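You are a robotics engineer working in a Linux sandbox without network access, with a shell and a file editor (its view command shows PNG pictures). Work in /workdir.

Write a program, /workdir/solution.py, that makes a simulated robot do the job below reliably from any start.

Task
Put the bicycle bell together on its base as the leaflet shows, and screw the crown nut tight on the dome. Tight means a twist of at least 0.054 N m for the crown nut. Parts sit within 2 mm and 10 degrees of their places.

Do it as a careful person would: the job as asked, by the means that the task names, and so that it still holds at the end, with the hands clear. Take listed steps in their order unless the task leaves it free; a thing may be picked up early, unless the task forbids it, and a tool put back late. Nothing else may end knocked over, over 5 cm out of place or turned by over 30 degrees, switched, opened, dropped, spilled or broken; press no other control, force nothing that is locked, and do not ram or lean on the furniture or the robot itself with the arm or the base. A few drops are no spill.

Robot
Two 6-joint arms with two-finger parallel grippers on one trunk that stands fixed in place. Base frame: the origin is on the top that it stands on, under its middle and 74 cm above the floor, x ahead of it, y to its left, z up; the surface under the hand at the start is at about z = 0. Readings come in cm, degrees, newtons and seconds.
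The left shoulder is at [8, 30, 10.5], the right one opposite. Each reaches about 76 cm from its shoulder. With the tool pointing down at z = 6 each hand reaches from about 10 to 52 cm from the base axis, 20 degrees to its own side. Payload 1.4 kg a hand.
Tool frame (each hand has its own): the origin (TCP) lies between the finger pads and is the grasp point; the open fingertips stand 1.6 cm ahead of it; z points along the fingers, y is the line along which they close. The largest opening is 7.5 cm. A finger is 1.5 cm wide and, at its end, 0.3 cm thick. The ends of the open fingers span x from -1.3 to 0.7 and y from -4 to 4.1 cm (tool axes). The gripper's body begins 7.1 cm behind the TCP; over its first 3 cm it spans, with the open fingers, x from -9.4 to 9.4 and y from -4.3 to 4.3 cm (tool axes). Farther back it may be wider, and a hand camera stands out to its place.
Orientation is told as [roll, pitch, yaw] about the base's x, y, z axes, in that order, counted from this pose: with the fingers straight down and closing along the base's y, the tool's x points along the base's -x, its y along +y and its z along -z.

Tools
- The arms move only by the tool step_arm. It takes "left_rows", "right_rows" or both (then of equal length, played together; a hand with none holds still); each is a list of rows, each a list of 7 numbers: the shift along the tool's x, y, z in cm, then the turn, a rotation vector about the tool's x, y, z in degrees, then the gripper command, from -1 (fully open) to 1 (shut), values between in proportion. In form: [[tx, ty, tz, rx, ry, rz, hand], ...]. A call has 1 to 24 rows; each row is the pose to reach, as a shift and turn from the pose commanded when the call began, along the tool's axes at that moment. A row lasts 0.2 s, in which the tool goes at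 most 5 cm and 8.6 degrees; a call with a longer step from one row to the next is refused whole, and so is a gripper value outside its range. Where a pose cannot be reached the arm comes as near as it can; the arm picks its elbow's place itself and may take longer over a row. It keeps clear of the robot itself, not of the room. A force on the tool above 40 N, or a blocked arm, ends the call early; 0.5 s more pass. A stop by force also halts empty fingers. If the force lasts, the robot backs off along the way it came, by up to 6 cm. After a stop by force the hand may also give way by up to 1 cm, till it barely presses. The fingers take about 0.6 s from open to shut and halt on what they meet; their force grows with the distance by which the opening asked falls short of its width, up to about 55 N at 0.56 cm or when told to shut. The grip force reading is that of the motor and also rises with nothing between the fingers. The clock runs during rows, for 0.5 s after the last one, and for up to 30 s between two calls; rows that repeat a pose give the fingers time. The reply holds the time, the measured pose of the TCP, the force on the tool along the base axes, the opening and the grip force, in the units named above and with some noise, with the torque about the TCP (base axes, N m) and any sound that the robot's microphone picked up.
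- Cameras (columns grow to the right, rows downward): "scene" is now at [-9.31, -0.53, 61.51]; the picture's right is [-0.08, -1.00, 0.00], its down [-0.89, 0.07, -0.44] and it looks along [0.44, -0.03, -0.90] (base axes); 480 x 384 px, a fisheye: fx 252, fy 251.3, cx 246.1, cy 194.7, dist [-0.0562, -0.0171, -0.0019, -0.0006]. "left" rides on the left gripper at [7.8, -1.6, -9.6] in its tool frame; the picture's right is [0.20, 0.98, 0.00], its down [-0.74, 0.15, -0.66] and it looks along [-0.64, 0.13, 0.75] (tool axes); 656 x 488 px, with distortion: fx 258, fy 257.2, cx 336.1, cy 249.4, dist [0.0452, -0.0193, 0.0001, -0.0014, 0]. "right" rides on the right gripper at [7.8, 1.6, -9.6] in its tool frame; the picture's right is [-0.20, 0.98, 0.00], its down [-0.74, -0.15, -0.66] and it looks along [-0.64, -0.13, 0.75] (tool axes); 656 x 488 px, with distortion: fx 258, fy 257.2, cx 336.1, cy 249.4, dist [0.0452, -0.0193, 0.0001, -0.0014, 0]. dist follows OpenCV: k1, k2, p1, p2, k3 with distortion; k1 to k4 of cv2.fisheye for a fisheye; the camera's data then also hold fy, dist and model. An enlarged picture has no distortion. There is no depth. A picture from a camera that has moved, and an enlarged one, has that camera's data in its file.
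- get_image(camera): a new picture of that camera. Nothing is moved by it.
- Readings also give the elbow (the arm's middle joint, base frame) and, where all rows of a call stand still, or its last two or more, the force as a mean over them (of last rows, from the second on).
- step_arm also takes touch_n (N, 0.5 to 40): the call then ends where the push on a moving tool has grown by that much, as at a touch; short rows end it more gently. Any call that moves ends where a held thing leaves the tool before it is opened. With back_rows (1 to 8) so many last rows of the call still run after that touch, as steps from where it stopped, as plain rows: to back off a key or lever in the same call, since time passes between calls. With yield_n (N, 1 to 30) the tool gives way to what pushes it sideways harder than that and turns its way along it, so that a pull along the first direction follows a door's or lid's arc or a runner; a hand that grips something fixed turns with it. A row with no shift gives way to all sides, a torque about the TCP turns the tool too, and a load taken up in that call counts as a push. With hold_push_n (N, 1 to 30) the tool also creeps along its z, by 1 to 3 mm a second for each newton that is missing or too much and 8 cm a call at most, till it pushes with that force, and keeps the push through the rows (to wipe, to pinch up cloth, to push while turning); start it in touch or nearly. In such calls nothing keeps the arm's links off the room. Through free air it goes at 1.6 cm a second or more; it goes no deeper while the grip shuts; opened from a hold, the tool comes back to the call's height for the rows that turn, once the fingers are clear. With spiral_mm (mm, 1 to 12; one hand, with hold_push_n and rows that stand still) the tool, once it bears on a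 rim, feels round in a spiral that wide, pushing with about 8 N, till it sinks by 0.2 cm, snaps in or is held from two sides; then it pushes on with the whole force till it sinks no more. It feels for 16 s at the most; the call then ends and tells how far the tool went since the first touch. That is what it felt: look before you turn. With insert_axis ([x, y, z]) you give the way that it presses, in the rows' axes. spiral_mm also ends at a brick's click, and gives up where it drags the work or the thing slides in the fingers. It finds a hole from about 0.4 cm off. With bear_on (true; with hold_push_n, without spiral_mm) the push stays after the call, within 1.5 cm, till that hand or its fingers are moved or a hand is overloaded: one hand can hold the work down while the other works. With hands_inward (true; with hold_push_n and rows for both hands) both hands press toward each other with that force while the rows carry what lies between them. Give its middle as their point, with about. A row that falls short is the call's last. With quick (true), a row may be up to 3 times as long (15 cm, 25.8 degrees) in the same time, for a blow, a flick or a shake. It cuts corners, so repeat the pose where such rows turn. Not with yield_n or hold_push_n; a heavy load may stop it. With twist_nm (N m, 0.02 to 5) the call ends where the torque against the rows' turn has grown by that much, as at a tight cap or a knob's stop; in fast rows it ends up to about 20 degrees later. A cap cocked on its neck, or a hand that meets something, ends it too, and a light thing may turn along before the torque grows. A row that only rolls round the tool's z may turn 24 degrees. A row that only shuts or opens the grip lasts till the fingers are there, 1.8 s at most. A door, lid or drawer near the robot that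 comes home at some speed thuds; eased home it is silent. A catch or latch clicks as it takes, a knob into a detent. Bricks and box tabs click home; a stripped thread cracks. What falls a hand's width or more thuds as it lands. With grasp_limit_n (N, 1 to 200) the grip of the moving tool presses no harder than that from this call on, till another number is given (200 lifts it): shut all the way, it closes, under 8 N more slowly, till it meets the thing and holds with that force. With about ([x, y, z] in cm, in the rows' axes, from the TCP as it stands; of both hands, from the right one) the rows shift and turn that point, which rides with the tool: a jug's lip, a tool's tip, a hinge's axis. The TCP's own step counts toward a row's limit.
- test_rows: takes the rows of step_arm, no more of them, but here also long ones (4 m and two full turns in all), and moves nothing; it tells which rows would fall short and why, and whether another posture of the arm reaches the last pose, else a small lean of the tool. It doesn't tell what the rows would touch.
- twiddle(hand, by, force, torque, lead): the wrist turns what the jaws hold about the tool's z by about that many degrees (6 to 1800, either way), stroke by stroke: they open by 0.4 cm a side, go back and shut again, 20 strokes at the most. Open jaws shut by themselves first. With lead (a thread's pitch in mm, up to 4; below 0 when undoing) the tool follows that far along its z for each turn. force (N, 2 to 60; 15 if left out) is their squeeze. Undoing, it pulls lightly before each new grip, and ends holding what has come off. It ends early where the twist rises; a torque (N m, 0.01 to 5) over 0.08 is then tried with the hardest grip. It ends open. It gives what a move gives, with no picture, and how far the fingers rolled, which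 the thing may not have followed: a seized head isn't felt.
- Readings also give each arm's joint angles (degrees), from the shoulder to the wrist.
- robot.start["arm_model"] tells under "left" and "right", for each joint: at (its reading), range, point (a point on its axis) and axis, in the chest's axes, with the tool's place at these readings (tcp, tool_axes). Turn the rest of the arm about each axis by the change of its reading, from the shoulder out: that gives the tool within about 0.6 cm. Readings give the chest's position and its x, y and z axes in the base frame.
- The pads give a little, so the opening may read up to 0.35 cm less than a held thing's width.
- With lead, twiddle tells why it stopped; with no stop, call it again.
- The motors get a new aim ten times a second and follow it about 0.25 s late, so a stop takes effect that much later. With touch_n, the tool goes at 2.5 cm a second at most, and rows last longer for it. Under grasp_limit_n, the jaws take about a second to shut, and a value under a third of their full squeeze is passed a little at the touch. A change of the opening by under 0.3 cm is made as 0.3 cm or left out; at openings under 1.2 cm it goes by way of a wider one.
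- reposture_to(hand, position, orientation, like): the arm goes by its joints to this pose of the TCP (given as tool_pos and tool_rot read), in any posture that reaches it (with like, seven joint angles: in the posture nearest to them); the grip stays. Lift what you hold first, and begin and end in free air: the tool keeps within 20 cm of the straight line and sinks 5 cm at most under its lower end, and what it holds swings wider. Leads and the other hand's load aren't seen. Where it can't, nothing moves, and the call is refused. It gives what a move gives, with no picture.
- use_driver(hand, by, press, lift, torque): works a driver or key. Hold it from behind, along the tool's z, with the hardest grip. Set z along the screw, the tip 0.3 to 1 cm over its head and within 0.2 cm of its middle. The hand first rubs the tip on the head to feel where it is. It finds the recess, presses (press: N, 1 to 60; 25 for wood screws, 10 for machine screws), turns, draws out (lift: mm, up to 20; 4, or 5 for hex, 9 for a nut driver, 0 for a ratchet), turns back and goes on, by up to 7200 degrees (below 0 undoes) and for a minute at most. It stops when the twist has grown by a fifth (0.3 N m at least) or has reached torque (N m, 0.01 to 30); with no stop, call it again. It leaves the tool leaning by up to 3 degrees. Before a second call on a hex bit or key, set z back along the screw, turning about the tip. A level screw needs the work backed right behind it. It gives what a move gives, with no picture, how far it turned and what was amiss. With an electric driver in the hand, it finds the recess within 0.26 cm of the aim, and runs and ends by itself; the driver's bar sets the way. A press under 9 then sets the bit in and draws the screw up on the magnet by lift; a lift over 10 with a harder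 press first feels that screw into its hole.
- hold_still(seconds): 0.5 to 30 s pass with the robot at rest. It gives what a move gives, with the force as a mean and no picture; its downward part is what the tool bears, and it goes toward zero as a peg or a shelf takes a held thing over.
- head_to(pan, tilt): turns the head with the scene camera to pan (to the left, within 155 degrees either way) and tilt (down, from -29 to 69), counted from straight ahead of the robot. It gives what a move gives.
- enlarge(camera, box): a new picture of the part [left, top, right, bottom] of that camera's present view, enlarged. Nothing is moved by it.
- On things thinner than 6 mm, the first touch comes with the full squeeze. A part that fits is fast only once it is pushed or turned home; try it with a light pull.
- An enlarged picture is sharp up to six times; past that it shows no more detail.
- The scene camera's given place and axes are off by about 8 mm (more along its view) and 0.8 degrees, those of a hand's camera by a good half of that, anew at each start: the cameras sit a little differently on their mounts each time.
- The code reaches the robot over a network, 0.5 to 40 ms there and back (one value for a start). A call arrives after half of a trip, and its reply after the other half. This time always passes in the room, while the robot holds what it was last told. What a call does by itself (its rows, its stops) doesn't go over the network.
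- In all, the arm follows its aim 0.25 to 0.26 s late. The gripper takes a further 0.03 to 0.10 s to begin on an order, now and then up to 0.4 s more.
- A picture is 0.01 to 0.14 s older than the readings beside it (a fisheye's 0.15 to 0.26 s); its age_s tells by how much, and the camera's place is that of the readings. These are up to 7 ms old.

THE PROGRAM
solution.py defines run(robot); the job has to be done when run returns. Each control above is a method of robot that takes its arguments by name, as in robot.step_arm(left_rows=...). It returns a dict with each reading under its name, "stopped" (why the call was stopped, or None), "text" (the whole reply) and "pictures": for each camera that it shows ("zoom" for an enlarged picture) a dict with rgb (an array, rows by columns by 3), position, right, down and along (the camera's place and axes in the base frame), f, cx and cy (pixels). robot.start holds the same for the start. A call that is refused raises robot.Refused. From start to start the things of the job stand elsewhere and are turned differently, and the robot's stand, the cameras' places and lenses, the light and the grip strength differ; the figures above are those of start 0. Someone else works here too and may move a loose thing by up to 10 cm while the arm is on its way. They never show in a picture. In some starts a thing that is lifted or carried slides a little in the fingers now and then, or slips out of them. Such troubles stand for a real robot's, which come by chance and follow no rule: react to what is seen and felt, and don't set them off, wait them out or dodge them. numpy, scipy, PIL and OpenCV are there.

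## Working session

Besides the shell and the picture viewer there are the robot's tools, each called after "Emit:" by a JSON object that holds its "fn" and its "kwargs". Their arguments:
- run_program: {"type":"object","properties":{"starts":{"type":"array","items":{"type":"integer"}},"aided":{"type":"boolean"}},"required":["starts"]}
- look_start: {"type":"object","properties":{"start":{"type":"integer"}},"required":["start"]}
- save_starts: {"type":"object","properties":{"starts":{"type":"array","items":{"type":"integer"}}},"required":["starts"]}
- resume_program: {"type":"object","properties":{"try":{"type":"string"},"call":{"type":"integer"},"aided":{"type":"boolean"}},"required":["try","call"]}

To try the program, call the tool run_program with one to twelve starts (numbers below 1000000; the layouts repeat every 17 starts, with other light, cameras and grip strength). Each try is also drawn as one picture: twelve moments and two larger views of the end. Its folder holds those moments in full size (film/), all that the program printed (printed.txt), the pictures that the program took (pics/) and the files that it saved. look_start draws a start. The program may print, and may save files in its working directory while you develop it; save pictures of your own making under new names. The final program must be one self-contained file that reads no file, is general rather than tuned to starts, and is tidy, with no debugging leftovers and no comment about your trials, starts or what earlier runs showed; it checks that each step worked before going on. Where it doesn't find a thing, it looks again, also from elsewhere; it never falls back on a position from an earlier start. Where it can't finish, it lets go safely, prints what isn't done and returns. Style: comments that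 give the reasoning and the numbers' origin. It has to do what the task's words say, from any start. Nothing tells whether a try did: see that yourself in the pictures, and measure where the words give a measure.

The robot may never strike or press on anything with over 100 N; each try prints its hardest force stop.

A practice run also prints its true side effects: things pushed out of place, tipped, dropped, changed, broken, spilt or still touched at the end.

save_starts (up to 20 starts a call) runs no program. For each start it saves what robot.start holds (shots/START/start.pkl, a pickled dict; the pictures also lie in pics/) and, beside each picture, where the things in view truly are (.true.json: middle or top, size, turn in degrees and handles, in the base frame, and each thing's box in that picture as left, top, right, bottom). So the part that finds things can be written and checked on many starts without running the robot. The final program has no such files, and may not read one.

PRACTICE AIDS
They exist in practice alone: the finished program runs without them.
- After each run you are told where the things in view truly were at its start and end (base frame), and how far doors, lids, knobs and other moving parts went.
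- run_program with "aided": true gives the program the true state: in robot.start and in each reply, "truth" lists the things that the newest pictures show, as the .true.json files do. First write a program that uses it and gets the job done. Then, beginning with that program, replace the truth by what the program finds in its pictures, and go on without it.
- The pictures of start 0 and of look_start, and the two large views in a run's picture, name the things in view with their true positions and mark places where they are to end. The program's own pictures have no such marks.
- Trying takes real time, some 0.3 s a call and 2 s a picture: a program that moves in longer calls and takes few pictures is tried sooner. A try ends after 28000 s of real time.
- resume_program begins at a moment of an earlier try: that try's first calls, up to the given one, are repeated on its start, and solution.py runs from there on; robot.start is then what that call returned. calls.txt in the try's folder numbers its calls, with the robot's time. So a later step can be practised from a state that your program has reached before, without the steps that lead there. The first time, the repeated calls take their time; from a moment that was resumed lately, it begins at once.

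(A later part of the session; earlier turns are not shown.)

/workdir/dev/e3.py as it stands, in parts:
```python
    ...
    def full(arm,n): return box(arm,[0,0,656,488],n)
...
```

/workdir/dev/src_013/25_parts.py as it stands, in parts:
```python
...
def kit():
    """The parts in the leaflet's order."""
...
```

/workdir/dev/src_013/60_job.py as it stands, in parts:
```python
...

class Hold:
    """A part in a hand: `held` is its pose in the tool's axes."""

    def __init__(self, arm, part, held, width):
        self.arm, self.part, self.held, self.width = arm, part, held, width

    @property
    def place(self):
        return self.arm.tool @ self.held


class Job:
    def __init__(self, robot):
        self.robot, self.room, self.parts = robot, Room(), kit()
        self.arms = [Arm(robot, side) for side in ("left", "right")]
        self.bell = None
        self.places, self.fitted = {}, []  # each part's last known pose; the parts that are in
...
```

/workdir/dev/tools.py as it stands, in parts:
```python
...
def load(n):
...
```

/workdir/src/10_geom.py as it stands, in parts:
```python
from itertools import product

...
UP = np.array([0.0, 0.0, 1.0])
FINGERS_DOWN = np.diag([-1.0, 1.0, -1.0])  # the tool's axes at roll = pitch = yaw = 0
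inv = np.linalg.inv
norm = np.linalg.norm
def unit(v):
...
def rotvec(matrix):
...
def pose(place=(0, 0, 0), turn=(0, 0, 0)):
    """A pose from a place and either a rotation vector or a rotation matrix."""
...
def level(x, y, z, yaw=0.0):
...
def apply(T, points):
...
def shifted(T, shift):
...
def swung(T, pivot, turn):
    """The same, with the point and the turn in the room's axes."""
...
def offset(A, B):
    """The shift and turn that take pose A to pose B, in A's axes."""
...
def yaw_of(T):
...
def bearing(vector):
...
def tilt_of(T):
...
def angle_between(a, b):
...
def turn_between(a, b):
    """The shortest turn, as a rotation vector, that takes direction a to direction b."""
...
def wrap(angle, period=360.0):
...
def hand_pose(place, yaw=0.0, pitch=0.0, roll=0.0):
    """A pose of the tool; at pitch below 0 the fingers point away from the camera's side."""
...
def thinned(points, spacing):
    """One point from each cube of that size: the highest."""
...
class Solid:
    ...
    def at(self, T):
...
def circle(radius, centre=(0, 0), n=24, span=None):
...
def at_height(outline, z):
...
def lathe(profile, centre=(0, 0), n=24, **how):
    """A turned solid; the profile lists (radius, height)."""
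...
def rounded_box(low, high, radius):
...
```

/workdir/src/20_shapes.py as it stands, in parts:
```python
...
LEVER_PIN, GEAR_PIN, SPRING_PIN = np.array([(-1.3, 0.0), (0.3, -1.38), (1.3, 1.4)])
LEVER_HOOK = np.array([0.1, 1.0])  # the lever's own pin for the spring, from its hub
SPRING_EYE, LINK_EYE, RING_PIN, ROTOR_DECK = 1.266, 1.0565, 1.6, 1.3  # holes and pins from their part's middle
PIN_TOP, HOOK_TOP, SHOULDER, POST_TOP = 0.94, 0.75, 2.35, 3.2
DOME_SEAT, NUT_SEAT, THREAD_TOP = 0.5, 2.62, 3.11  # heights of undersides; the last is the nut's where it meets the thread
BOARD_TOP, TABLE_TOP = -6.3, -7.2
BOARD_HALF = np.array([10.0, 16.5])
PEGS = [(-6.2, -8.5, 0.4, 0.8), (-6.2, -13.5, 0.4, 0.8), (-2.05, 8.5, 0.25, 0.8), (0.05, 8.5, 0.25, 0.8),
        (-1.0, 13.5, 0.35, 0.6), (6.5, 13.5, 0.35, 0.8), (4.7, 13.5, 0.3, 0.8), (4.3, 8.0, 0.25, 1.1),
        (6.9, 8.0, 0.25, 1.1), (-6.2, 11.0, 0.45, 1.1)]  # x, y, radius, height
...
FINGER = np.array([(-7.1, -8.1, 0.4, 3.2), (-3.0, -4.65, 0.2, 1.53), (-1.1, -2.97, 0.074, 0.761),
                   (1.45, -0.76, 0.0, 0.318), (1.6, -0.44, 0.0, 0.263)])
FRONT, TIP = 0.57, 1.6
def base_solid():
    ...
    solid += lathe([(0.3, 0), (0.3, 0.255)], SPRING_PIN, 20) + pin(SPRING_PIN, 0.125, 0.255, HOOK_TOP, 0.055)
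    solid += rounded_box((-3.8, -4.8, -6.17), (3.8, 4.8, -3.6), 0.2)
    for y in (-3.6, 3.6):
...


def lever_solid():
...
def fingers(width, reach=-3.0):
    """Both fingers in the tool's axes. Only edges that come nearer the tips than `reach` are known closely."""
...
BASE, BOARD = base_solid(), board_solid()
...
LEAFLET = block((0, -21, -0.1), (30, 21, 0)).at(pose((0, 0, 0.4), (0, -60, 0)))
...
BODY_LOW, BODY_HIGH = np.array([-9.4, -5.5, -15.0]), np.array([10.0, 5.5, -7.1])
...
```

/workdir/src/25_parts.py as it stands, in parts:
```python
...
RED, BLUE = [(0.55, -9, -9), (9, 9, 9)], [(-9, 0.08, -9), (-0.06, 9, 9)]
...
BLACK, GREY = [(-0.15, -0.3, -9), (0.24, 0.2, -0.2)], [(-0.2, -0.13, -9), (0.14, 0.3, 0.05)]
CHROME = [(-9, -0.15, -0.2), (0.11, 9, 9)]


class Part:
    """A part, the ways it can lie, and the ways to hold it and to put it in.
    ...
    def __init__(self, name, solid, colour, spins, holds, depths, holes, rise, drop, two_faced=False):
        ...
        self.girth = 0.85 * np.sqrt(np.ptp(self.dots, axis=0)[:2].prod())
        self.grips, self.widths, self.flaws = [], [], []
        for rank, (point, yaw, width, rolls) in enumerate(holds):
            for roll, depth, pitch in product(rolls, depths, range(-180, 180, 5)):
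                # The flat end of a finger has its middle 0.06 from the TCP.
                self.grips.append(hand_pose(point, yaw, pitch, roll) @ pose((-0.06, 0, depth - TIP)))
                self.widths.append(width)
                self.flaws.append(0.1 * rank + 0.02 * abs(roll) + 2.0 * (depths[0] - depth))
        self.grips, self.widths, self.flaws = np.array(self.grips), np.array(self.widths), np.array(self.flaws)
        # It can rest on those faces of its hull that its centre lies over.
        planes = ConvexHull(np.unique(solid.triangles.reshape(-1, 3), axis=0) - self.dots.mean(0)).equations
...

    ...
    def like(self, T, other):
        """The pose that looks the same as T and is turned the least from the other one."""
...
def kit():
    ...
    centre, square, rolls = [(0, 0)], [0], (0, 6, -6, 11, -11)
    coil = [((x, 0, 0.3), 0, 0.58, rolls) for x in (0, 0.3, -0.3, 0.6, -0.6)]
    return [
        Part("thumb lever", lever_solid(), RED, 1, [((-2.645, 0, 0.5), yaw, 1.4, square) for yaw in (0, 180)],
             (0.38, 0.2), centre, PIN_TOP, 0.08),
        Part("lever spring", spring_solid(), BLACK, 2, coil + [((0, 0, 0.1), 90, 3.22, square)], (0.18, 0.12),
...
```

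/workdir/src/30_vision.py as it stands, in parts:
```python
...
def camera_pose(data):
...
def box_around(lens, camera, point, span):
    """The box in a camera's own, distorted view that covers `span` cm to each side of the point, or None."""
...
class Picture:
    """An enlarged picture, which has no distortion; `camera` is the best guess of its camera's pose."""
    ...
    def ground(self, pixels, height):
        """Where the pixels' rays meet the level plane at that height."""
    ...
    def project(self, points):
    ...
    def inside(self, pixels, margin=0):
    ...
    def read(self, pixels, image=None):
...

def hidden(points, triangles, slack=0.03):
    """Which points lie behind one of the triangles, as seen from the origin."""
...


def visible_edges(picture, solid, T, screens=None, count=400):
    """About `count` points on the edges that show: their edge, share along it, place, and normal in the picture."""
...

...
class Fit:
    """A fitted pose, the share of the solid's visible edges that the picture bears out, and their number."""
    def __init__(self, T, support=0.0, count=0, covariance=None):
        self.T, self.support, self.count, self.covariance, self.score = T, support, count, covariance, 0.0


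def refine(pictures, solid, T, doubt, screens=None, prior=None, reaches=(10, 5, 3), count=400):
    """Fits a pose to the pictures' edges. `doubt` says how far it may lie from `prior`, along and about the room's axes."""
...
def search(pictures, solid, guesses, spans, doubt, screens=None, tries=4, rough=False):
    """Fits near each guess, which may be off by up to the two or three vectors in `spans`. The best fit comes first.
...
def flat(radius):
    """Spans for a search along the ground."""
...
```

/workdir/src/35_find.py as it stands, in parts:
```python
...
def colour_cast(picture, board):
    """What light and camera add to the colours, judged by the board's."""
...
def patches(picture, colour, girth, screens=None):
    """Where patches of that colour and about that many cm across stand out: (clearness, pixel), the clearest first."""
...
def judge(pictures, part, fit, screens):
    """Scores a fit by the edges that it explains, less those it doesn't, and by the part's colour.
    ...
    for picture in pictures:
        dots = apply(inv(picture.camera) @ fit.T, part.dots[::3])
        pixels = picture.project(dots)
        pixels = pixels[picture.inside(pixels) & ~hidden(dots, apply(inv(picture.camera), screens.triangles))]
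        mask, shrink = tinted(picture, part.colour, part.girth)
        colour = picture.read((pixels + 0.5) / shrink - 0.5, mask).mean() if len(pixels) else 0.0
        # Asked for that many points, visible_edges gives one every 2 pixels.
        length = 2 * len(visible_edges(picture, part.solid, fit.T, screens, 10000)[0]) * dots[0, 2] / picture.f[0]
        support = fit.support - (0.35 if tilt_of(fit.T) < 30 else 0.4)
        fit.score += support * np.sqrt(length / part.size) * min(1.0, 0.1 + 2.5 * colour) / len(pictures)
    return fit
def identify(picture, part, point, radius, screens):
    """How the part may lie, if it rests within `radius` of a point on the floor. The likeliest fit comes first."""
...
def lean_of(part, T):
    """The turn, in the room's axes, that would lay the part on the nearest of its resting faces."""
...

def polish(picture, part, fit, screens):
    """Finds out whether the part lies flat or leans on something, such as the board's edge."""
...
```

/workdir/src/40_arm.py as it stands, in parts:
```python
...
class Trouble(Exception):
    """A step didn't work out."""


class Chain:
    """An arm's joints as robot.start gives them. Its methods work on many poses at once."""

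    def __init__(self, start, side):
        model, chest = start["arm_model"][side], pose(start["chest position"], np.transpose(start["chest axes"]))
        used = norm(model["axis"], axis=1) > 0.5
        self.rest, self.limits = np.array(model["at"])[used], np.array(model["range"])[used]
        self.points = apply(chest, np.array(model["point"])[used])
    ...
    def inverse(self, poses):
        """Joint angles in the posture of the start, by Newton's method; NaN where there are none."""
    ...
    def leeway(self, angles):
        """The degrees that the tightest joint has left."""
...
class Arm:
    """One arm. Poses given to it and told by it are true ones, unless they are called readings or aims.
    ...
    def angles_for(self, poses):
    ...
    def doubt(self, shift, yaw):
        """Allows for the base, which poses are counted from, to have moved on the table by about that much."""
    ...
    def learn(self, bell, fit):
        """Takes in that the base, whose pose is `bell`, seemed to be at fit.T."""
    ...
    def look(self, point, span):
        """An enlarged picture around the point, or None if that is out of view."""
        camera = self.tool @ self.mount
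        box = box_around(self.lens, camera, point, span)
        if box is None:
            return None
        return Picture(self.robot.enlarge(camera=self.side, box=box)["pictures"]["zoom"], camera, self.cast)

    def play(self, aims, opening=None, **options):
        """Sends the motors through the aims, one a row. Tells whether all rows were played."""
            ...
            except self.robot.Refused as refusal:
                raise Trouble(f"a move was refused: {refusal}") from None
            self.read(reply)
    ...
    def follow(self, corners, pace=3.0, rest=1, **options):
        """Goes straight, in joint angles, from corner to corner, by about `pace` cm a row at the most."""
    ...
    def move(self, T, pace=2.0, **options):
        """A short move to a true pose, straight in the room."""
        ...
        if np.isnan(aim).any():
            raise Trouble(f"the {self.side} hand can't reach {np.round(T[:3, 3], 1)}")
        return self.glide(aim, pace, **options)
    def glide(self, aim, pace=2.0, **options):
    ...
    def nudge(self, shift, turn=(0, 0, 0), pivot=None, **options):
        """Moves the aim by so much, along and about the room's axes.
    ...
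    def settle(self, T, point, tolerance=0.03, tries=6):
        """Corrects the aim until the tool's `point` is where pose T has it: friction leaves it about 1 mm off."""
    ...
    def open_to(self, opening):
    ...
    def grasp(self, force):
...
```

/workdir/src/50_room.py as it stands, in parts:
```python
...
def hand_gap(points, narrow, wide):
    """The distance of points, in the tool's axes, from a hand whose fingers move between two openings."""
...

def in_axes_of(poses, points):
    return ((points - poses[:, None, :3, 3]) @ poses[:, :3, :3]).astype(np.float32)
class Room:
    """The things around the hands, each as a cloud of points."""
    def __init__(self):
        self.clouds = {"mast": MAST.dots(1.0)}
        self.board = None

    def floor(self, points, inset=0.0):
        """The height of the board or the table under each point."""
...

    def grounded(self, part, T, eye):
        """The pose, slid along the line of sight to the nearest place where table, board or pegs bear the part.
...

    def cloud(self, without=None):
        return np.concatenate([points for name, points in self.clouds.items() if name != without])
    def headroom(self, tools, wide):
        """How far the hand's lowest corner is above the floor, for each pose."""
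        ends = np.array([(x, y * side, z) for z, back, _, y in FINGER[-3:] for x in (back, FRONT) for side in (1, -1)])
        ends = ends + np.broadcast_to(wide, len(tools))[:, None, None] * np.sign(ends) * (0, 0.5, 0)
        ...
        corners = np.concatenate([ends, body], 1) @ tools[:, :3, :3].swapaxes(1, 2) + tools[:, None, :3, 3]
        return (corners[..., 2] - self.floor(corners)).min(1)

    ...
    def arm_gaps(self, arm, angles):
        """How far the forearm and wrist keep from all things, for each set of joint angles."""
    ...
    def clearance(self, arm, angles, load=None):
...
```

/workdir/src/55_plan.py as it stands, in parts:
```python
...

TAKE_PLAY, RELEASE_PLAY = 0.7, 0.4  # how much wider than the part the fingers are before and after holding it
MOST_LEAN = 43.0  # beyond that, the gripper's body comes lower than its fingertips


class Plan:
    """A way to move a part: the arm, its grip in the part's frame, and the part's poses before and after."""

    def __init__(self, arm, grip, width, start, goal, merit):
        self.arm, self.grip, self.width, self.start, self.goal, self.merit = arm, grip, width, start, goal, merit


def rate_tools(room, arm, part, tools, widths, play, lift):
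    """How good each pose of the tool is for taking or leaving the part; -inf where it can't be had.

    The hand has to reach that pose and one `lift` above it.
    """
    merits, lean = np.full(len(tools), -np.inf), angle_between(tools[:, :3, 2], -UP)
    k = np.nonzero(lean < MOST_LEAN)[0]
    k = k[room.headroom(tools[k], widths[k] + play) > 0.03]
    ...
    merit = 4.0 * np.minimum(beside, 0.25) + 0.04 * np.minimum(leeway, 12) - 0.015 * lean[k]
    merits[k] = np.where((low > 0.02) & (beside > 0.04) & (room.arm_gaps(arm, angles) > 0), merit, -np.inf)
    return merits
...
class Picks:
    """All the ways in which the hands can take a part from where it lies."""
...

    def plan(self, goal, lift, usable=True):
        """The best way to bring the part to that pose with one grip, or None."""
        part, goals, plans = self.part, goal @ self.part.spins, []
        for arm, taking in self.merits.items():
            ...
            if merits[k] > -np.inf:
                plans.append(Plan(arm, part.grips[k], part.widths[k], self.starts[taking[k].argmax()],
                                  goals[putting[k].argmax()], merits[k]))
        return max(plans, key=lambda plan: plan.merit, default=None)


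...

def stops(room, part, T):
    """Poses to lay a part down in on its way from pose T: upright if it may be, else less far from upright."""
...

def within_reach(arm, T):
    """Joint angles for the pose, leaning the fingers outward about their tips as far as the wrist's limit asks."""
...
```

View /workdir/pics/m.png

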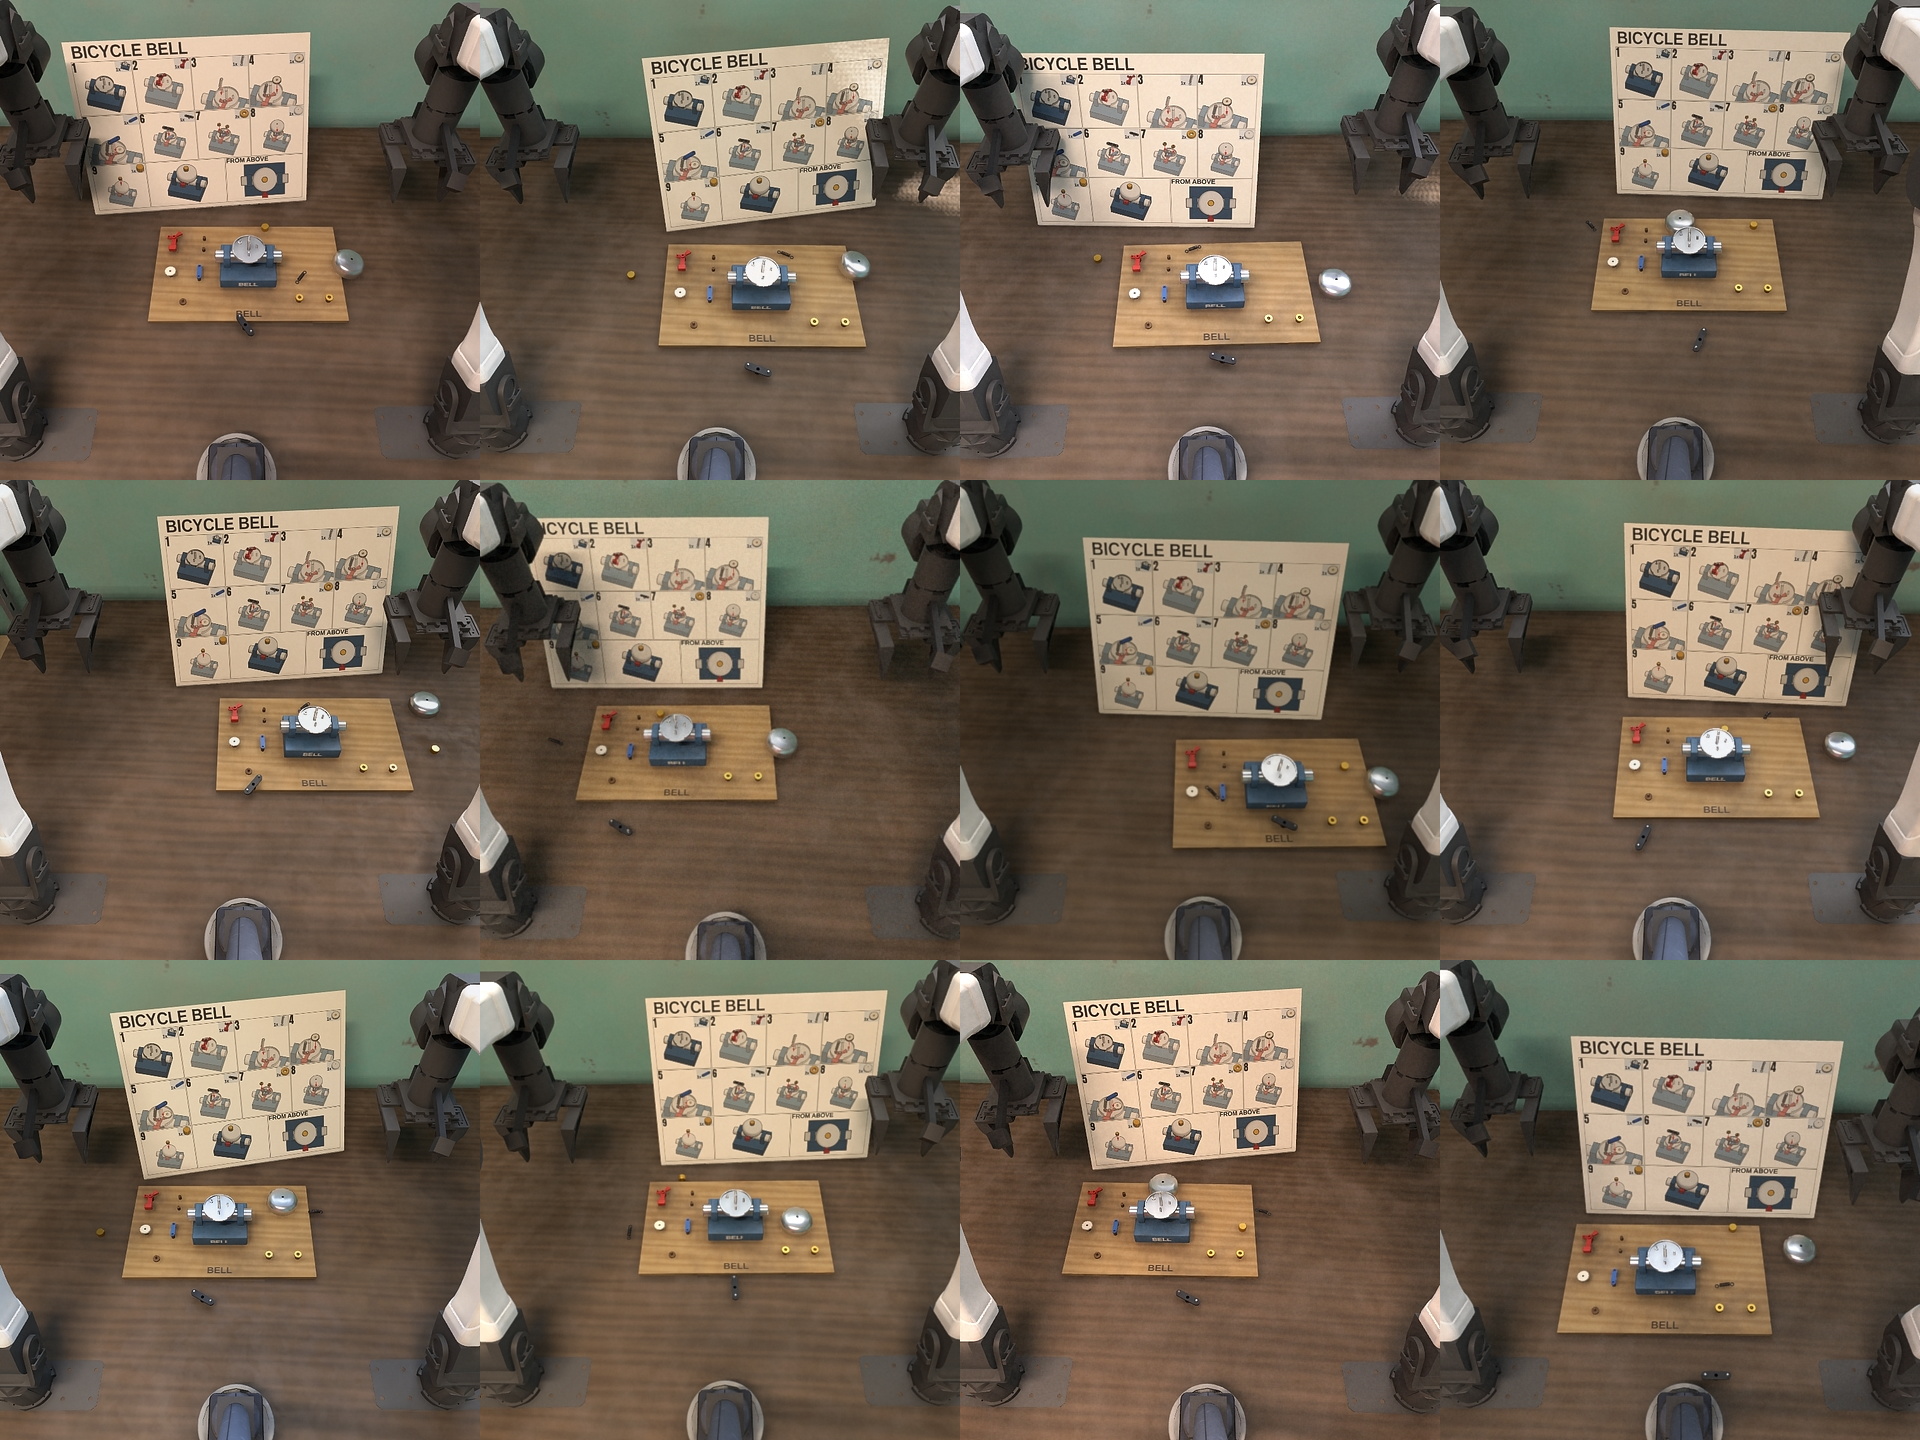

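```bash
cd /workdir; cp -r src dev/src_before_job; python3 - <<'E'
import re
def sub(f,a,b,n=1):
    s=open(f).read(); assert s.count(a)>=1,(f,a); open(f,'w').write(s.replace(a,b) if n==0 else s.replace(a,b,n))

# parts: own-part filter, lever hold across the pad, centre of mass
sub('src/25_parts.py','''        self.grips, self.widths, self.flaws = [], [], []
        for rank, (point, yaw, width, rolls) in enumerate(holds):
            for roll, depth, pitch in product(rolls, depths, range(-180, 180, 5)):
                # The flat end of a finger has its middle 0.06 from the TCP.
                self.grips.append(hand_pose(point, yaw, pitch, roll) @ pose((-0.06, 0, depth - TIP)))
                self.widths.append(width)
                self.flaws.append(0.1 * rank + 0.02 * abs(roll) + 2.0 * (depths[0] - depth))
        self.grips, self.widths, self.flaws = np.array(self.grips), np.array(self.widths), np.array(self.flaws)
''','''        grips, hull = [], thinned(self.dots, 0.2)
        for rank, (point, yaw, width, rolls) in enumerate(holds):
            for roll, depth, pitch in product(rolls, depths, range(-180, 180, 5)):
                # The flat end of a finger has its middle 0.06 from the TCP.
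                grip = hand_pose(point, yaw, pitch, roll) @ pose((-0.06, 0, depth - TIP))
                if hand_gap(apply(inv(grip), hull), width + 0.4, width + TAKE_PLAY).min() > 0:
                    grips.append((grip, width, 0.1 * rank + 0.02 * abs(roll) + 2.0 * (depths[0] - depth)))
        self.grips, self.widths, self.flaws = map(np.array, zip(*grips))
''')
sub('src/25_parts.py','''        Part("thumb lever", lever_solid(), RED, 1, [((-2.645, 0, 0.5), yaw, 1.4, square) for yaw in (0, 180)],
             (0.38, 0.2), centre, PIN_TOP, 0.08),''','''        Part("thumb lever", lever_solid(), RED, 1, pad, (0.38, 0.2), centre, PIN_TOP, 0.08),''')
sub('src/25_parts.py','''    coil = [''','''    pad = [((-2.645, 0, z), yaw + half, width, square) for z, yaw, width in ((0.5, 0, 1.4), (0.7, 90, 0.91))
           for half in (0, 180)]
    coil = [''')
sub('src/25_parts.py','''CHROME = [(-9, -0.15, -0.2), (0.11, 9, 9)]
''','''CHROME = [(-9, -0.15, -0.2), (0.11, 9, 9)]
TAKE_PLAY, RELEASE_PLAY = 0.7, 0.4  # how much wider than a part the fingers are before and after holding it
''')
sub('src/55_plan.py','''TAKE_PLAY, RELEASE_PLAY = 0.7, 0.4  # how much wider than the part the fingers are before and after holding it
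''','')

# one function for enlarged pictures
sub('src/30_vision.py','''def hidden(points''','''def enlarged(robot, name, lens, camera, cast, point, span):
    """A new, enlarged picture around the point, or None if that is out of the camera's view."""
    box = box_around(lens, camera, point, span)
    return box and Picture(robot.enlarge(camera=name, box=box)["pictures"]["zoom"], camera, cast)


def hidden(points''')
sub('src/40_arm.py','''        """An enlarged picture around the point, or None if that is out of view."""
        camera = self.tool @ self.mount
        box = box_around(self.lens, camera, point, span)
        if box is None:
            return None
        return Picture(self.robot.enlarge(camera=self.side, box=box)["pictures"]["zoom"], camera, self.cast)
''','''        return enlarged(self.robot, self.side, self.lens, self.tool @ self.mount, self.cast, point, span)
''')
sub('src/30_vision.py','''def visible_edges(''','''def in_sight(camera, points, screens):
    """Which points, given in the room's axes, the screens leave open to a camera with that pose."""
    return ~hidden(apply(inv(camera), points), apply(inv(camera), screens.triangles))


def visible_edges(''')
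sub('src/35_find.py','''        dots = apply(inv(picture.camera) @ fit.T, part.dots[::3])
        pixels = picture.project(dots)
        pixels = pixels[picture.inside(pixels) & ~hidden(dots, apply(inv(picture.camera), screens.triangles))]
''','''        dots = apply(fit.T, part.dots[::3])
        pixels = picture.pixels(dots)
        pixels = pixels[picture.inside(pixels) & in_sight(picture.camera, dots, screens)]
''')
sub('src/35_find.py','''        length = 2 * len(visible_edges(picture, part.solid, fit.T, screens, 10000)[0]) * dots[0, 2] / picture.f[0]
''','''        length = 2 * len(visible_edges(picture, part.solid, fit.T, screens, 10000)[0])
        length *= apply(inv(picture.camera), dots[0])[2] / picture.f[0]
''')
s=open('src/35_find.py').read()
s=s[:s.index('def polish(')]+'''def polish(picture, part, fit, screens, room):
    """Finds out whether the part lies flat or leans on something, such as the board's edge."""
    middle = apply(fit.T, part.middle)
    flat_down = swung(fit.T, middle, lean_of(part, fit.T))
    fits = []
    for turn in room.leanings(part, room.grounded(part, flat_down, picture.camera[:3, 3])):
        give = 3.0 if turn.any() else 0.1
        fits += search([picture], part.solid, [swung(flat_down, middle, turn)], flat(0.3), (0.6, 0.6, 0.6, give, give, 8),
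                       screens, tries=1)
    best = max(fits, key=lambda fit: fit.support - 0.001 * norm(lean_of(part, fit.T)))
    if best.support < 0.7:
        # It may lean on something else than the floor.
        guesses = [fit.T] + [swung(flat_down, middle, np.r_[turn, 0]) for turn in circle(18, n=6)]
        free = search([picture], part.solid, guesses, flat(0.3), (0.6, 0.6, 0.6, 10, 10, 10), screens)[0]
        best = free if free.support > best.support + 0.1 else best
    return judge([picture], part, best, screens)
'''
open('src/35_find.py','w').write(s)

s=open('src/50_room.py').read()
a=s.index('    def grounded('); b=s.index('    def cloud(')
s=s[:a]+'''    def bearer(self, points, inset=0.0):
        """The same, with the board's pegs and the base's plinth."""
        heights, on_board = self.floor(points, inset), apply(inv(self.board), points)[..., :2]
        for x, y, radius, top in PEGS:
            heights += top * (norm(on_board - (x, y), axis=-1) < radius - inset / 6)
        on_plinth = (np.abs(apply(inv(self.bell), points)[..., :2]) < PLINTH[:2] - inset).all(-1)
        return np.where(on_plinth, PLINTH[2] - TABLE_TOP, heights)

    def grounded(self, part, T, eye):
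        """The pose, slid along the line of sight to the nearest place where something bears the part.

        One picture tells little about distance. Things count as 0.3 cm smaller than they are, so that a
        part which lies against them isn't taken to lie on them.
        """
        shifts = np.outer(np.arange(-2.0, 2.0, 0.04), unit(apply(T, part.middle) - eye))
        points = apply(T, part.dots[::2]) + shifts[:, None]
        free = (points[..., 2] - self.bearer(points, 0.3)).min(1)
        borne = shifts[(free >= 0) & (free < 0.04)]
        return shifted(T, borne[norm(borne, axis=1).argmin()]) if len(borne) else T

    def leanings(self, part, T):
        """The turns from pose T that let the part's centre sink the lowest, there or 0.6 cm to any side; and none."""
        centre = apply(T, part.dots.mean(0))
        turns = np.array([(*turn, 0) for lean in range(4, 37, 3) for turn in circle(lean)] + [(0, 0, 0)])
        dots = (apply(T, thinned(part.dots, 0.25)) - centre) @ Rotation.from_rotvec(-turns, degrees=True).as_matrix()
        found = [turns[-1]]
        for shift in np.r_[[(0, 0)], circle(0.3, n=6), circle(0.6, n=6)]:
            heights = (self.bearer(dots + centre + np.r_[shift, 0]) - dots[..., 2]).max(1)
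            if norm(turns[heights.argmin()] - found, axis=1).min() > 6:
                found.append(turns[heights.argmin()])
        return found

'''+s[b:]
s=s.replace("        self.board = None\n","        self.board = self.bell = None\n")
open('src/50_room.py','w').write(s)
sub('src/20_shapes.py','''BOARD_HALF = np.array([10.0, 16.5])
''','''BOARD_HALF, PLINTH = np.array([10.0, 16.5]), np.array([3.8, 4.8, -3.6])  # the plinth's half sizes and its top
''')
sub('src/20_shapes.py','''rounded_box((-3.8, -4.8, -6.17), (3.8, 4.8, -3.6), 0.2)''','''rounded_box((*-PLINTH[:2], -6.17), PLINTH, 0.2)''')

s=open('src/55_plan.py').read()
a=s.index('def stops('); b=s.index('def within_reach(')
s=s[:a]+'''def put_downs(room, hold):
    """Poses of the tool for laying a held part down, as upright as the hand can turn it. The best one comes first."""
    arm, part, tool = hold.arm, hold.part, inv(hold.held)
    # Over the last 25 degrees a part falls upright by itself. If more are left, the hand leans further,
    # which lets the part drop by up to 3 cm; it then tips onto another face.
    lean = angle_between(tool[:3, 2], -UP)
    most = MOST_LEAN - 2 if lean < MOST_LEAN + 25 else 55.0
    tool = pose(turn=unit(turn_between(tool[:3, 2], -UP)) * max(lean - most, 0)) @ tool
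    dots = apply(tool @ hold.held, part.dots)
    low = min(dots[:, 2].min(), hand_corners(tool[None], hold.width + RELEASE_PLAY)[..., 2].min())
    tool = shifted(tool, -np.r_[dots.mean(0)[:2], low - 0.15])
    tools = np.array([level(*spot, yaw) @ tool for spot in free_spots(room, part) for yaw in range(0, 360, 20)])
    merits = np.concatenate([rate_tools(room, arm, part, batch, np.full(18, hold.width), RELEASE_PLAY, 1.5, most + 1)
                             for batch in tools.reshape(-1, 18, 4, 4)] or [[]])
    return [tools[k] for k in np.argsort(-merits, kind="stable") if merits[k] > -np.inf]


'''+s[b:]
s=s.replace('''def rate_tools(room, arm, part, tools, widths, play, lift):
    """How good each pose of the tool is for taking or leaving the part; -inf where it can't be had.

    The hand has to reach that pose and one `lift` above it.
    """''','''def rate_tools(room, arm, part, tools, widths, play, lift, most_lean=MOST_LEAN, slack=0.0):
    """How good each pose of the tool is for taking or leaving the part; -inf where it can't be had.

    The hand has to reach that pose and one `lift` above it. With `slack`, the fingers may brush things.
    """''').replace("np.nonzero(lean < MOST_LEAN)","np.nonzero(lean < most_lean)").replace(
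"np.where((low > 0.02) & (beside > 0.04) & (room.arm_gaps(arm, angles) > 0), merit, -np.inf)",
"np.where((np.minimum(low, beside - 0.02) > 0.02 - slack) & (room.arm_gaps(arm, angles) > 0), merit, -np.inf)")
s=s.replace('''class Plan:
    """A way to move a part: the arm, its grip in the part's frame, and the part's poses before and after."""

    def __init__(self, arm, grip, width, start, goal, merit):
        self.arm, self.grip, self.width, self.start, self.goal, self.merit = arm, grip, width, start, goal, merit
''','''class Hold:
    """A way to hold a part: `held` is its pose in the tool's axes, `start` and `goal` are its poses before and after."""

    def __init__(self, arm, part, grip, start, goal, merit):
        self.arm, self.part, self.start, self.goal, self.merit = arm, part, start, goal, merit
        self.held, self.width = inv(part.grips[grip]), part.widths[grip]

    @property
    def place(self):
        return self.arm.tool @ self.held

    @property
    def firm(self):
        """Whether the opening is that of the part; the pads give by about 0.1 cm."""
        return abs(self.arm.width + 0.1 - self.width) < 0.32
''')
s=s.replace('''                plans.append(Plan(arm, part.grips[k], part.widths[k], self.starts[taking[k].argmax()],
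                                  goals[putting[k].argmax()], merits[k]))
        return max(plans, key=lambda plan: plan.merit, default=None)
''','''                holds.append(Hold(arm, part, k, self.starts[taking[k].argmax()], goals[putting[k].argmax()], merits[k]))
        return max(holds, key=lambda hold: hold.merit, default=None)

    def for_turning(self):
        """The best way to take the part so as to lay it down again, upright or nearer to that; or None."""
        holds, lean = [], angle_between(self.part.grips[:, :3, 2], -UP)
        for arm, taking in self.merits.items():
            merits = taking.max(1) - self.part.flaws - 0.01 * lean - 0.1 * np.maximum(lean - MOST_LEAN, 0)
            k = merits.argmax()
            if merits[k] > -np.inf:
                holds.append(Hold(arm, self.part, k, self.starts[taking[k].argmax()], None, merits[k]))
        return max(holds, key=lambda hold: hold.merit, default=None)
''').replace("part, goals, plans = self.part","part, goals, holds = self.part").replace("    def plan(self, goal, lift, usable=True):","    def for_goal(self, goal, lift, usable=True):")
open('src/55_plan.py','w').write(s)

s=open('src/50_room.py').read()
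a=s.index('        ends = np.array([(x, y * side, z)'); b=s.index('        return (corners[..., 2] - self.floor')
s=s[:a]+"        corners = hand_corners(tools, wide)\n"+s[b:]
s=s.replace('''def in_axes_of(''','''def hand_corners(tools, wide):
    """The corners of the fingers' ends and of the gripper's body, for each pose."""
    ends = np.array([(x, y * side, z) for z, back, _, y in FINGER[-3:] for x in (back, FRONT) for side in (1, -1)])
    ends = ends + np.broadcast_to(wide, len(tools))[:, None, None] * np.sign(ends) * (0, 0.5, 0)
    body = np.broadcast_to(list(product(*zip(BODY_LOW, BODY_HIGH + UP))), (len(tools), 8, 3))
    return np.concatenate([ends, body], 1) @ tools[:, :3, :3].swapaxes(1, 2) + tools[:, None, :3, 3]


def in_axes_of(''')
open('src/50_room.py','w').write(s)
E
grep -n "BODY_HIGH + UP" src/*.py
```

```text
src/50_room.py:32:    body = np.broadcast_to(list(product(*zip(BODY_LOW, BODY_HIGH + UP))), (len(tools), 8, 3))
```

```bash
cd /workdir; sed -i 's/most = MOST_LEAN - 2 if lean < MOST_LEAN + 25 else 55.0/most = 37.0 if lean < 37 + 25 else 55.0/; s/which lets the part drop by up to 3 cm/which lets the part drop by up to 4 cm/' src/55_plan.py
cat > src/58_place.py <<'E'


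# ----------------------------------------------------------------------------------------------
# Keeping track of where things are.
# ----------------------------------------------------------------------------------------------

def note(*words): pass


class Head:
    """The scene camera; `camera` is the best guess of its pose."""

    def __init__(self, robot):
        self.robot, self.lens, self.camera, self.cast = robot, None, None, np.zeros(2)

    def turn(self, pan, tilt):
        self.robot.head_to(pan=pan, tilt=tilt)
        self.lens = self.robot.get_image(camera="scene")["pictures"]["scene"]
        self.camera = camera_pose(self.lens)

    def look(self, point, span):
        return enlarged(self.robot, "scene", self.lens, self.camera, self.cast, point, span)

    def overview(self):
        place, along = self.camera[:3, 3], self.camera[:3, 2]
        return self.look(place - along * place[2] / along[2], 32)


class Workplace:
    """The table as the cameras show it, and the hands' ways over it. All poses count from the base as first seen."""

    def __init__(self, robot):
        self.robot, self.room, self.parts, self.head = robot, Room(), kit(), Head(robot)
        self.arms = [Arm(robot, side) for side in ("left", "right")]
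        self.bell, self.leaflet = None, None
        self.places, self.fitted = {}, []  # each part's last known pose; the parts that are in
        self.looks = {part: [] for part in self.parts}  # the directions from which each part has been inspected

    def other(self, arm):
        return self.arms[1 - self.arms.index(arm)]

    def set_bell(self, T):
        for part in self.fitted:
            self.set_place(part, T @ inv(self.bell) @ self.places[part])
        self.bell = self.room.bell = T
        dots = BASE.dots(0.12)
        self.room.clouds["base"] = apply(T, np.r_[dots[dots[:, 2] > -0.3], thinned(dots, 0.4)])

    def set_place(self, part, T):
        self.places[part] = T
        self.room.clouds[part.name] = apply(T, part.dots)

    def forget(self, part):
        self.places.pop(part, None)
        self.room.clouds.pop(part.name, None)

    def in_cup(self, point):
        x, y, z = apply(inv(self.bell), point)
        return np.hypot(x, y) < 4.5 and z > -1.0

    def screens(self, near, without=None, reach=8.0):
        """What may hide a thing from a hand's camera, apart from the base: the fingers, and the parts near it."""
        solid = fingers(self.arms[0].width).at(self.arms[0].tool) + fingers(self.arms[1].width).at(self.arms[1].tool)
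        for part, T in self.places.items():
            if part is not without and norm(T[:3, 3] - near) < reach:
                solid += part.solid.at(T)
        return solid

    def all_screens(self, without):
        solid = self.screens(self.bell[:3, 3], without, np.inf) + BASE.at(self.bell)
        return solid if self.leaflet is None else solid + LEAFLET.at(self.leaflet)

    def arm_screens(self):
        return self.arms[0].solid() + self.arms[1].solid()

    # ---- moving about

    def travel(self, arm, goal, load=None):
        self.room.clouds["other arm"] = self.other(arm).solid().dots(1.5)
        try:
            way = find_way(self.room, arm, goal, load)
        finally:
            del self.room.clouds["other arm"]
        # Friction leaves a hand within about 1 cm of its aim; more means that it has met something.
        if not arm.follow(way) or norm(arm.aim[:3, 3] - arm.reading[:3, 3]) > 2.0:
            raise Trouble(f"the {arm.side} hand was stopped on its way")

    def park(self, arm):
        """Draws the hand back to beside its shoulder, where it hides nothing from the head."""
        home = arm.chain.inverse(hand_pose((24, 40 * arm.outward, 14)))[0]
        if np.abs(arm.angles - home).max() > 3:
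            self.travel(arm, home)

    def viewpoints(self, arm, targets, offsets, screens, shunned, keep_off=None):
        """Postures from which the hand's camera sees the targets, as (merit, joint angles, direction of view).

        The targets' middle is at one of the offsets in the tool's axes; the shunned directions count less.
        """
        point = targets.mean(0)
        tools = np.array([hand_pose(point, yaw, pitch) @ pose(np.negative(spot))
                          for spot, pitch, yaw in product(offsets, (-8, -22), range(-180, 180, 15))])
        angles = arm.angles_for(tools)
        tools, angles = (values[arm.chain.leeway(angles) > 3] for values in (tools, angles))
        if not len(tools):
            return []
        gaps = self.room.clearance(arm, angles)
        if keep_off is not None:
            gaps = np.minimum(gaps, [hand_gap(apply(inv(tool), keep_off), 0.0, 7.5).min() for tool in tools])
        found = []
        for camera, posture, gap in zip((tools @ arm.mount)[gaps > 1.5], angles[gaps > 1.5], gaps[gaps > 1.5]):
            ray = point - camera[:3, 3]
            novelty = min([60.0] + [angle_between(ray, other) for other in shunned])
            merit = 3 * in_sight(camera, targets, screens).mean() + 0.1 * min(gap, 4) + 0.015 * novelty - 0.04 * norm(ray)
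            # Steep views show most; the hand should look in from its own side, and not move further than it must.
            merit += -0.01 * angle_between(ray, -UP) - 0.3 * arm.outward * unit(ray)[1] - 0.002 * norm(posture - arm.angles)
            found.append((merit, posture, ray))
        return found

    def go_and_look(self, options):
        """Takes up the best of the viewpoints, given as (merit, joint angles, direction, arm), that has a free way."""
        for _, posture, ray, arm in sorted(options, key=lambda option: -option[0])[:6]:
            try:
                arm.opening = 7.5
                self.travel(arm, posture)
                return arm, ray
            except NoWay:
                continue
        raise NoWay("no hand finds a place to look from")

    # ---- the base, and what the arms learn from it

    def find_base(self):
        """The base's pose as the head sees it, and the picture; its blue plinth is about 8 cm across."""
        wide, screens = self.head.overview(), self.arm_screens()
        for _, pixel in patches(wide, BLUE, 8.0, screens)[:6]:
            x, y, _ = wide.ground(pixel, 3.0)
            picture = self.head.look((x, y, 3.0), 14)
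            if picture is not None:
                guesses = [level(x, y, -TABLE_TOP, yaw) for yaw in range(-90, 91, 10)]
                fit = search([picture], BASE, guesses, flat(5), (2, 2, 1, 0.8, 0.8, 5), screens, rough=True)[0]
                note("find base", "", fit, guesses[9], [picture], BASE, screens)
                if fit.support > 0.5:
                    return fit.T, picture
        raise Trouble("the bell's base isn't to be seen")

    def find_kit(self):
        """Finds base, board and leaflet. Base and board stand level on the table, which corrects the camera's pose."""
        base, close = self.find_base()
        wide, screens = self.head.overview(), self.arm_screens() + BASE.at(base)
        guesses = [base @ level(0, 0, 0, yaw) for yaw in range(-30, 31, 5)]
        board = search([wide], BOARD, guesses, flat(8), (2, 2, 0.3, 0.3, 0.3, 3), screens)[0]
        if board.support < 0.35:
            raise Trouble("the board isn't to be seen")
        both = refine([close, wide], BASE + BOARD.at(inv(base) @ board.T), base, (2, 2, 1, 0.8, 0.8, 1))
        note("board", board.support, both, base, [wide], BOARD, screens)
        self.set_bell(level(*both.T[:2, 3], -TABLE_TOP, yaw_of(both.T)))
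        wide.camera = close.camera = self.head.camera = self.bell @ inv(both.T) @ self.head.camera
        board = refine([close, wide], BOARD, self.bell @ inv(base) @ board.T, (1, 1, 1, 1, 1, 2), screens).T
        self.room.board = level(*board[:2, 3], -TABLE_TOP, yaw_of(board))
        pegs = BOARD.dots(0.25)
        self.room.clouds["pegs"] = apply(self.room.board, pegs[pegs[:, 2] > BOARD_TOP + 0.1])
        self.head.cast = colour_cast(close, self.room.board)

        # The leaflet stands somewhere behind the board and about faces the robot.
        guesses = [level(self.bell[0, 3] + 20, self.bell[1, 3], 0, yaw) for yaw in range(-30, 31, 4)]
        guesses = [shifted(T, (dx, dy, 0)) for T in guesses for dx in (-6, 6) for dy in (-10, 10)]
        fit = search([wide], LEAFLET, guesses, np.diag((6, 10, 0))[:2], (3, 3, 0.2, 0.3, 1, 3), screens, tries=6)[0]
        note("leaflet", "", fit, guesses[0], [wide], LEAFLET, screens)
        if fit.support < 0.5:
            raise Trouble("the leaflet, which the hands must keep clear of, isn't to be seen")
        self.leaflet = fit.T
        self.room.clouds["leaflet"] = apply(fit.T, LEAFLET.dots(1.0))

    def find_fingers(self, arm):
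        """Learns where the camera sits on the hand, from the fingers in its picture."""
        arm.open_to(4.9)
        tool = arm.tool
        picture = arm.look(apply(tool, 0.6 * UP), 3.6)
        axes = picture.camera[:3, :3].T
        guesses = [shifted(tool, axes[2] * depth) for depth in (0, -0.6, 0.6, -1.2, 1.2)]
        fit = search([picture], fingers(arm.width), guesses, 1.5 * axes[:2], (0.5, 0.5, 0.5, 0.4, 0.15, 0.4))[0]
        note("fingers", arm.side, fit, tool, [picture], fingers(arm.width), None)
        if fit.support > 0.55:
            arm.mount = inv(fit.T) @ picture.camera
        return fit.support > 0.55

    def sight(self, arm, height=0.5, span=3.6, unsure=False):
        """A picture of the base whose camera is placed by the base in it; the arm learns from it."""
        picture = arm.look(apply(self.bell, height * UP), span)
        if picture is None:
            raise Trouble(f"the base is out of the {arm.side} camera's view")
        screens, fit = self.screens(self.bell[:3, 3]), Fit(self.bell)
        if not unsure:
            fit = search([picture], BASE, [self.bell], flat(0.5), (0.3, 0.3, 0.3, 0.5, 0.5, 0.5), screens, tries=1)[0]
        if fit.support < 0.6:
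            # Readings may be 6 degrees off at first, which makes 4 cm; once learnt, the joints' play leaves 1.5 cm.
            guesses = [self.bell @ level(0, 0, z, yaw) for yaw in ((0, -5, 5) if unsure else (0,)) for z in (0, -1, 1)]
            wider = search([picture], BASE, guesses, flat(4.0 if unsure else 1.5), (2, 2, 2, 6, 6, 6), screens)[0]
            wider = refine([picture], BASE, wider.T, (2, 2, 2, 6, 6, 6), screens, reaches=(5, 3))
            fit = wider if wider.support > fit.support + 0.05 else fit
        note("base", arm.side, fit, self.bell, [picture], BASE, screens, arm)
        if fit.support < 0.5:
            raise Trouble(f"the {arm.side} camera doesn't find the base where it was")
        arm.learn(self.bell, fit)
        picture.camera = self.bell @ inv(fit.T) @ picture.camera
        return picture

    def calibrate(self, arm):
        """Looks at the base from several sides, which shows what the arm's readings get wrong."""
        sights = 0
        for x, y, z, yaw, pitch in ((-4, 12, 17, -45, -20), (-9, 4, 16, 0, -15), (0, 10, 16, -90, -15), (-4, 5, 14, -30, -5),
                                    (-6, 8, 17, -20, -20), (-2, 14, 15, -70, -15)):
            T = hand_pose(self.bell[:3, 3] * (1, 1, 0) + (x, arm.outward * y, z), arm.outward * yaw, pitch)
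            try:
                self.travel(arm, within_reach(arm, T))
                arm.cast = colour_cast(self.sight(arm, -1.0, 7.0, unsure=True), self.room.board)
                sights += 1
            except Trouble as trouble:
                note("calibrate", trouble)
            if sights == 4:
                break
        if sights < 2:
            raise Trouble(f"the {arm.side} camera doesn't find the base")
        self.park(arm)

    def survey(self):
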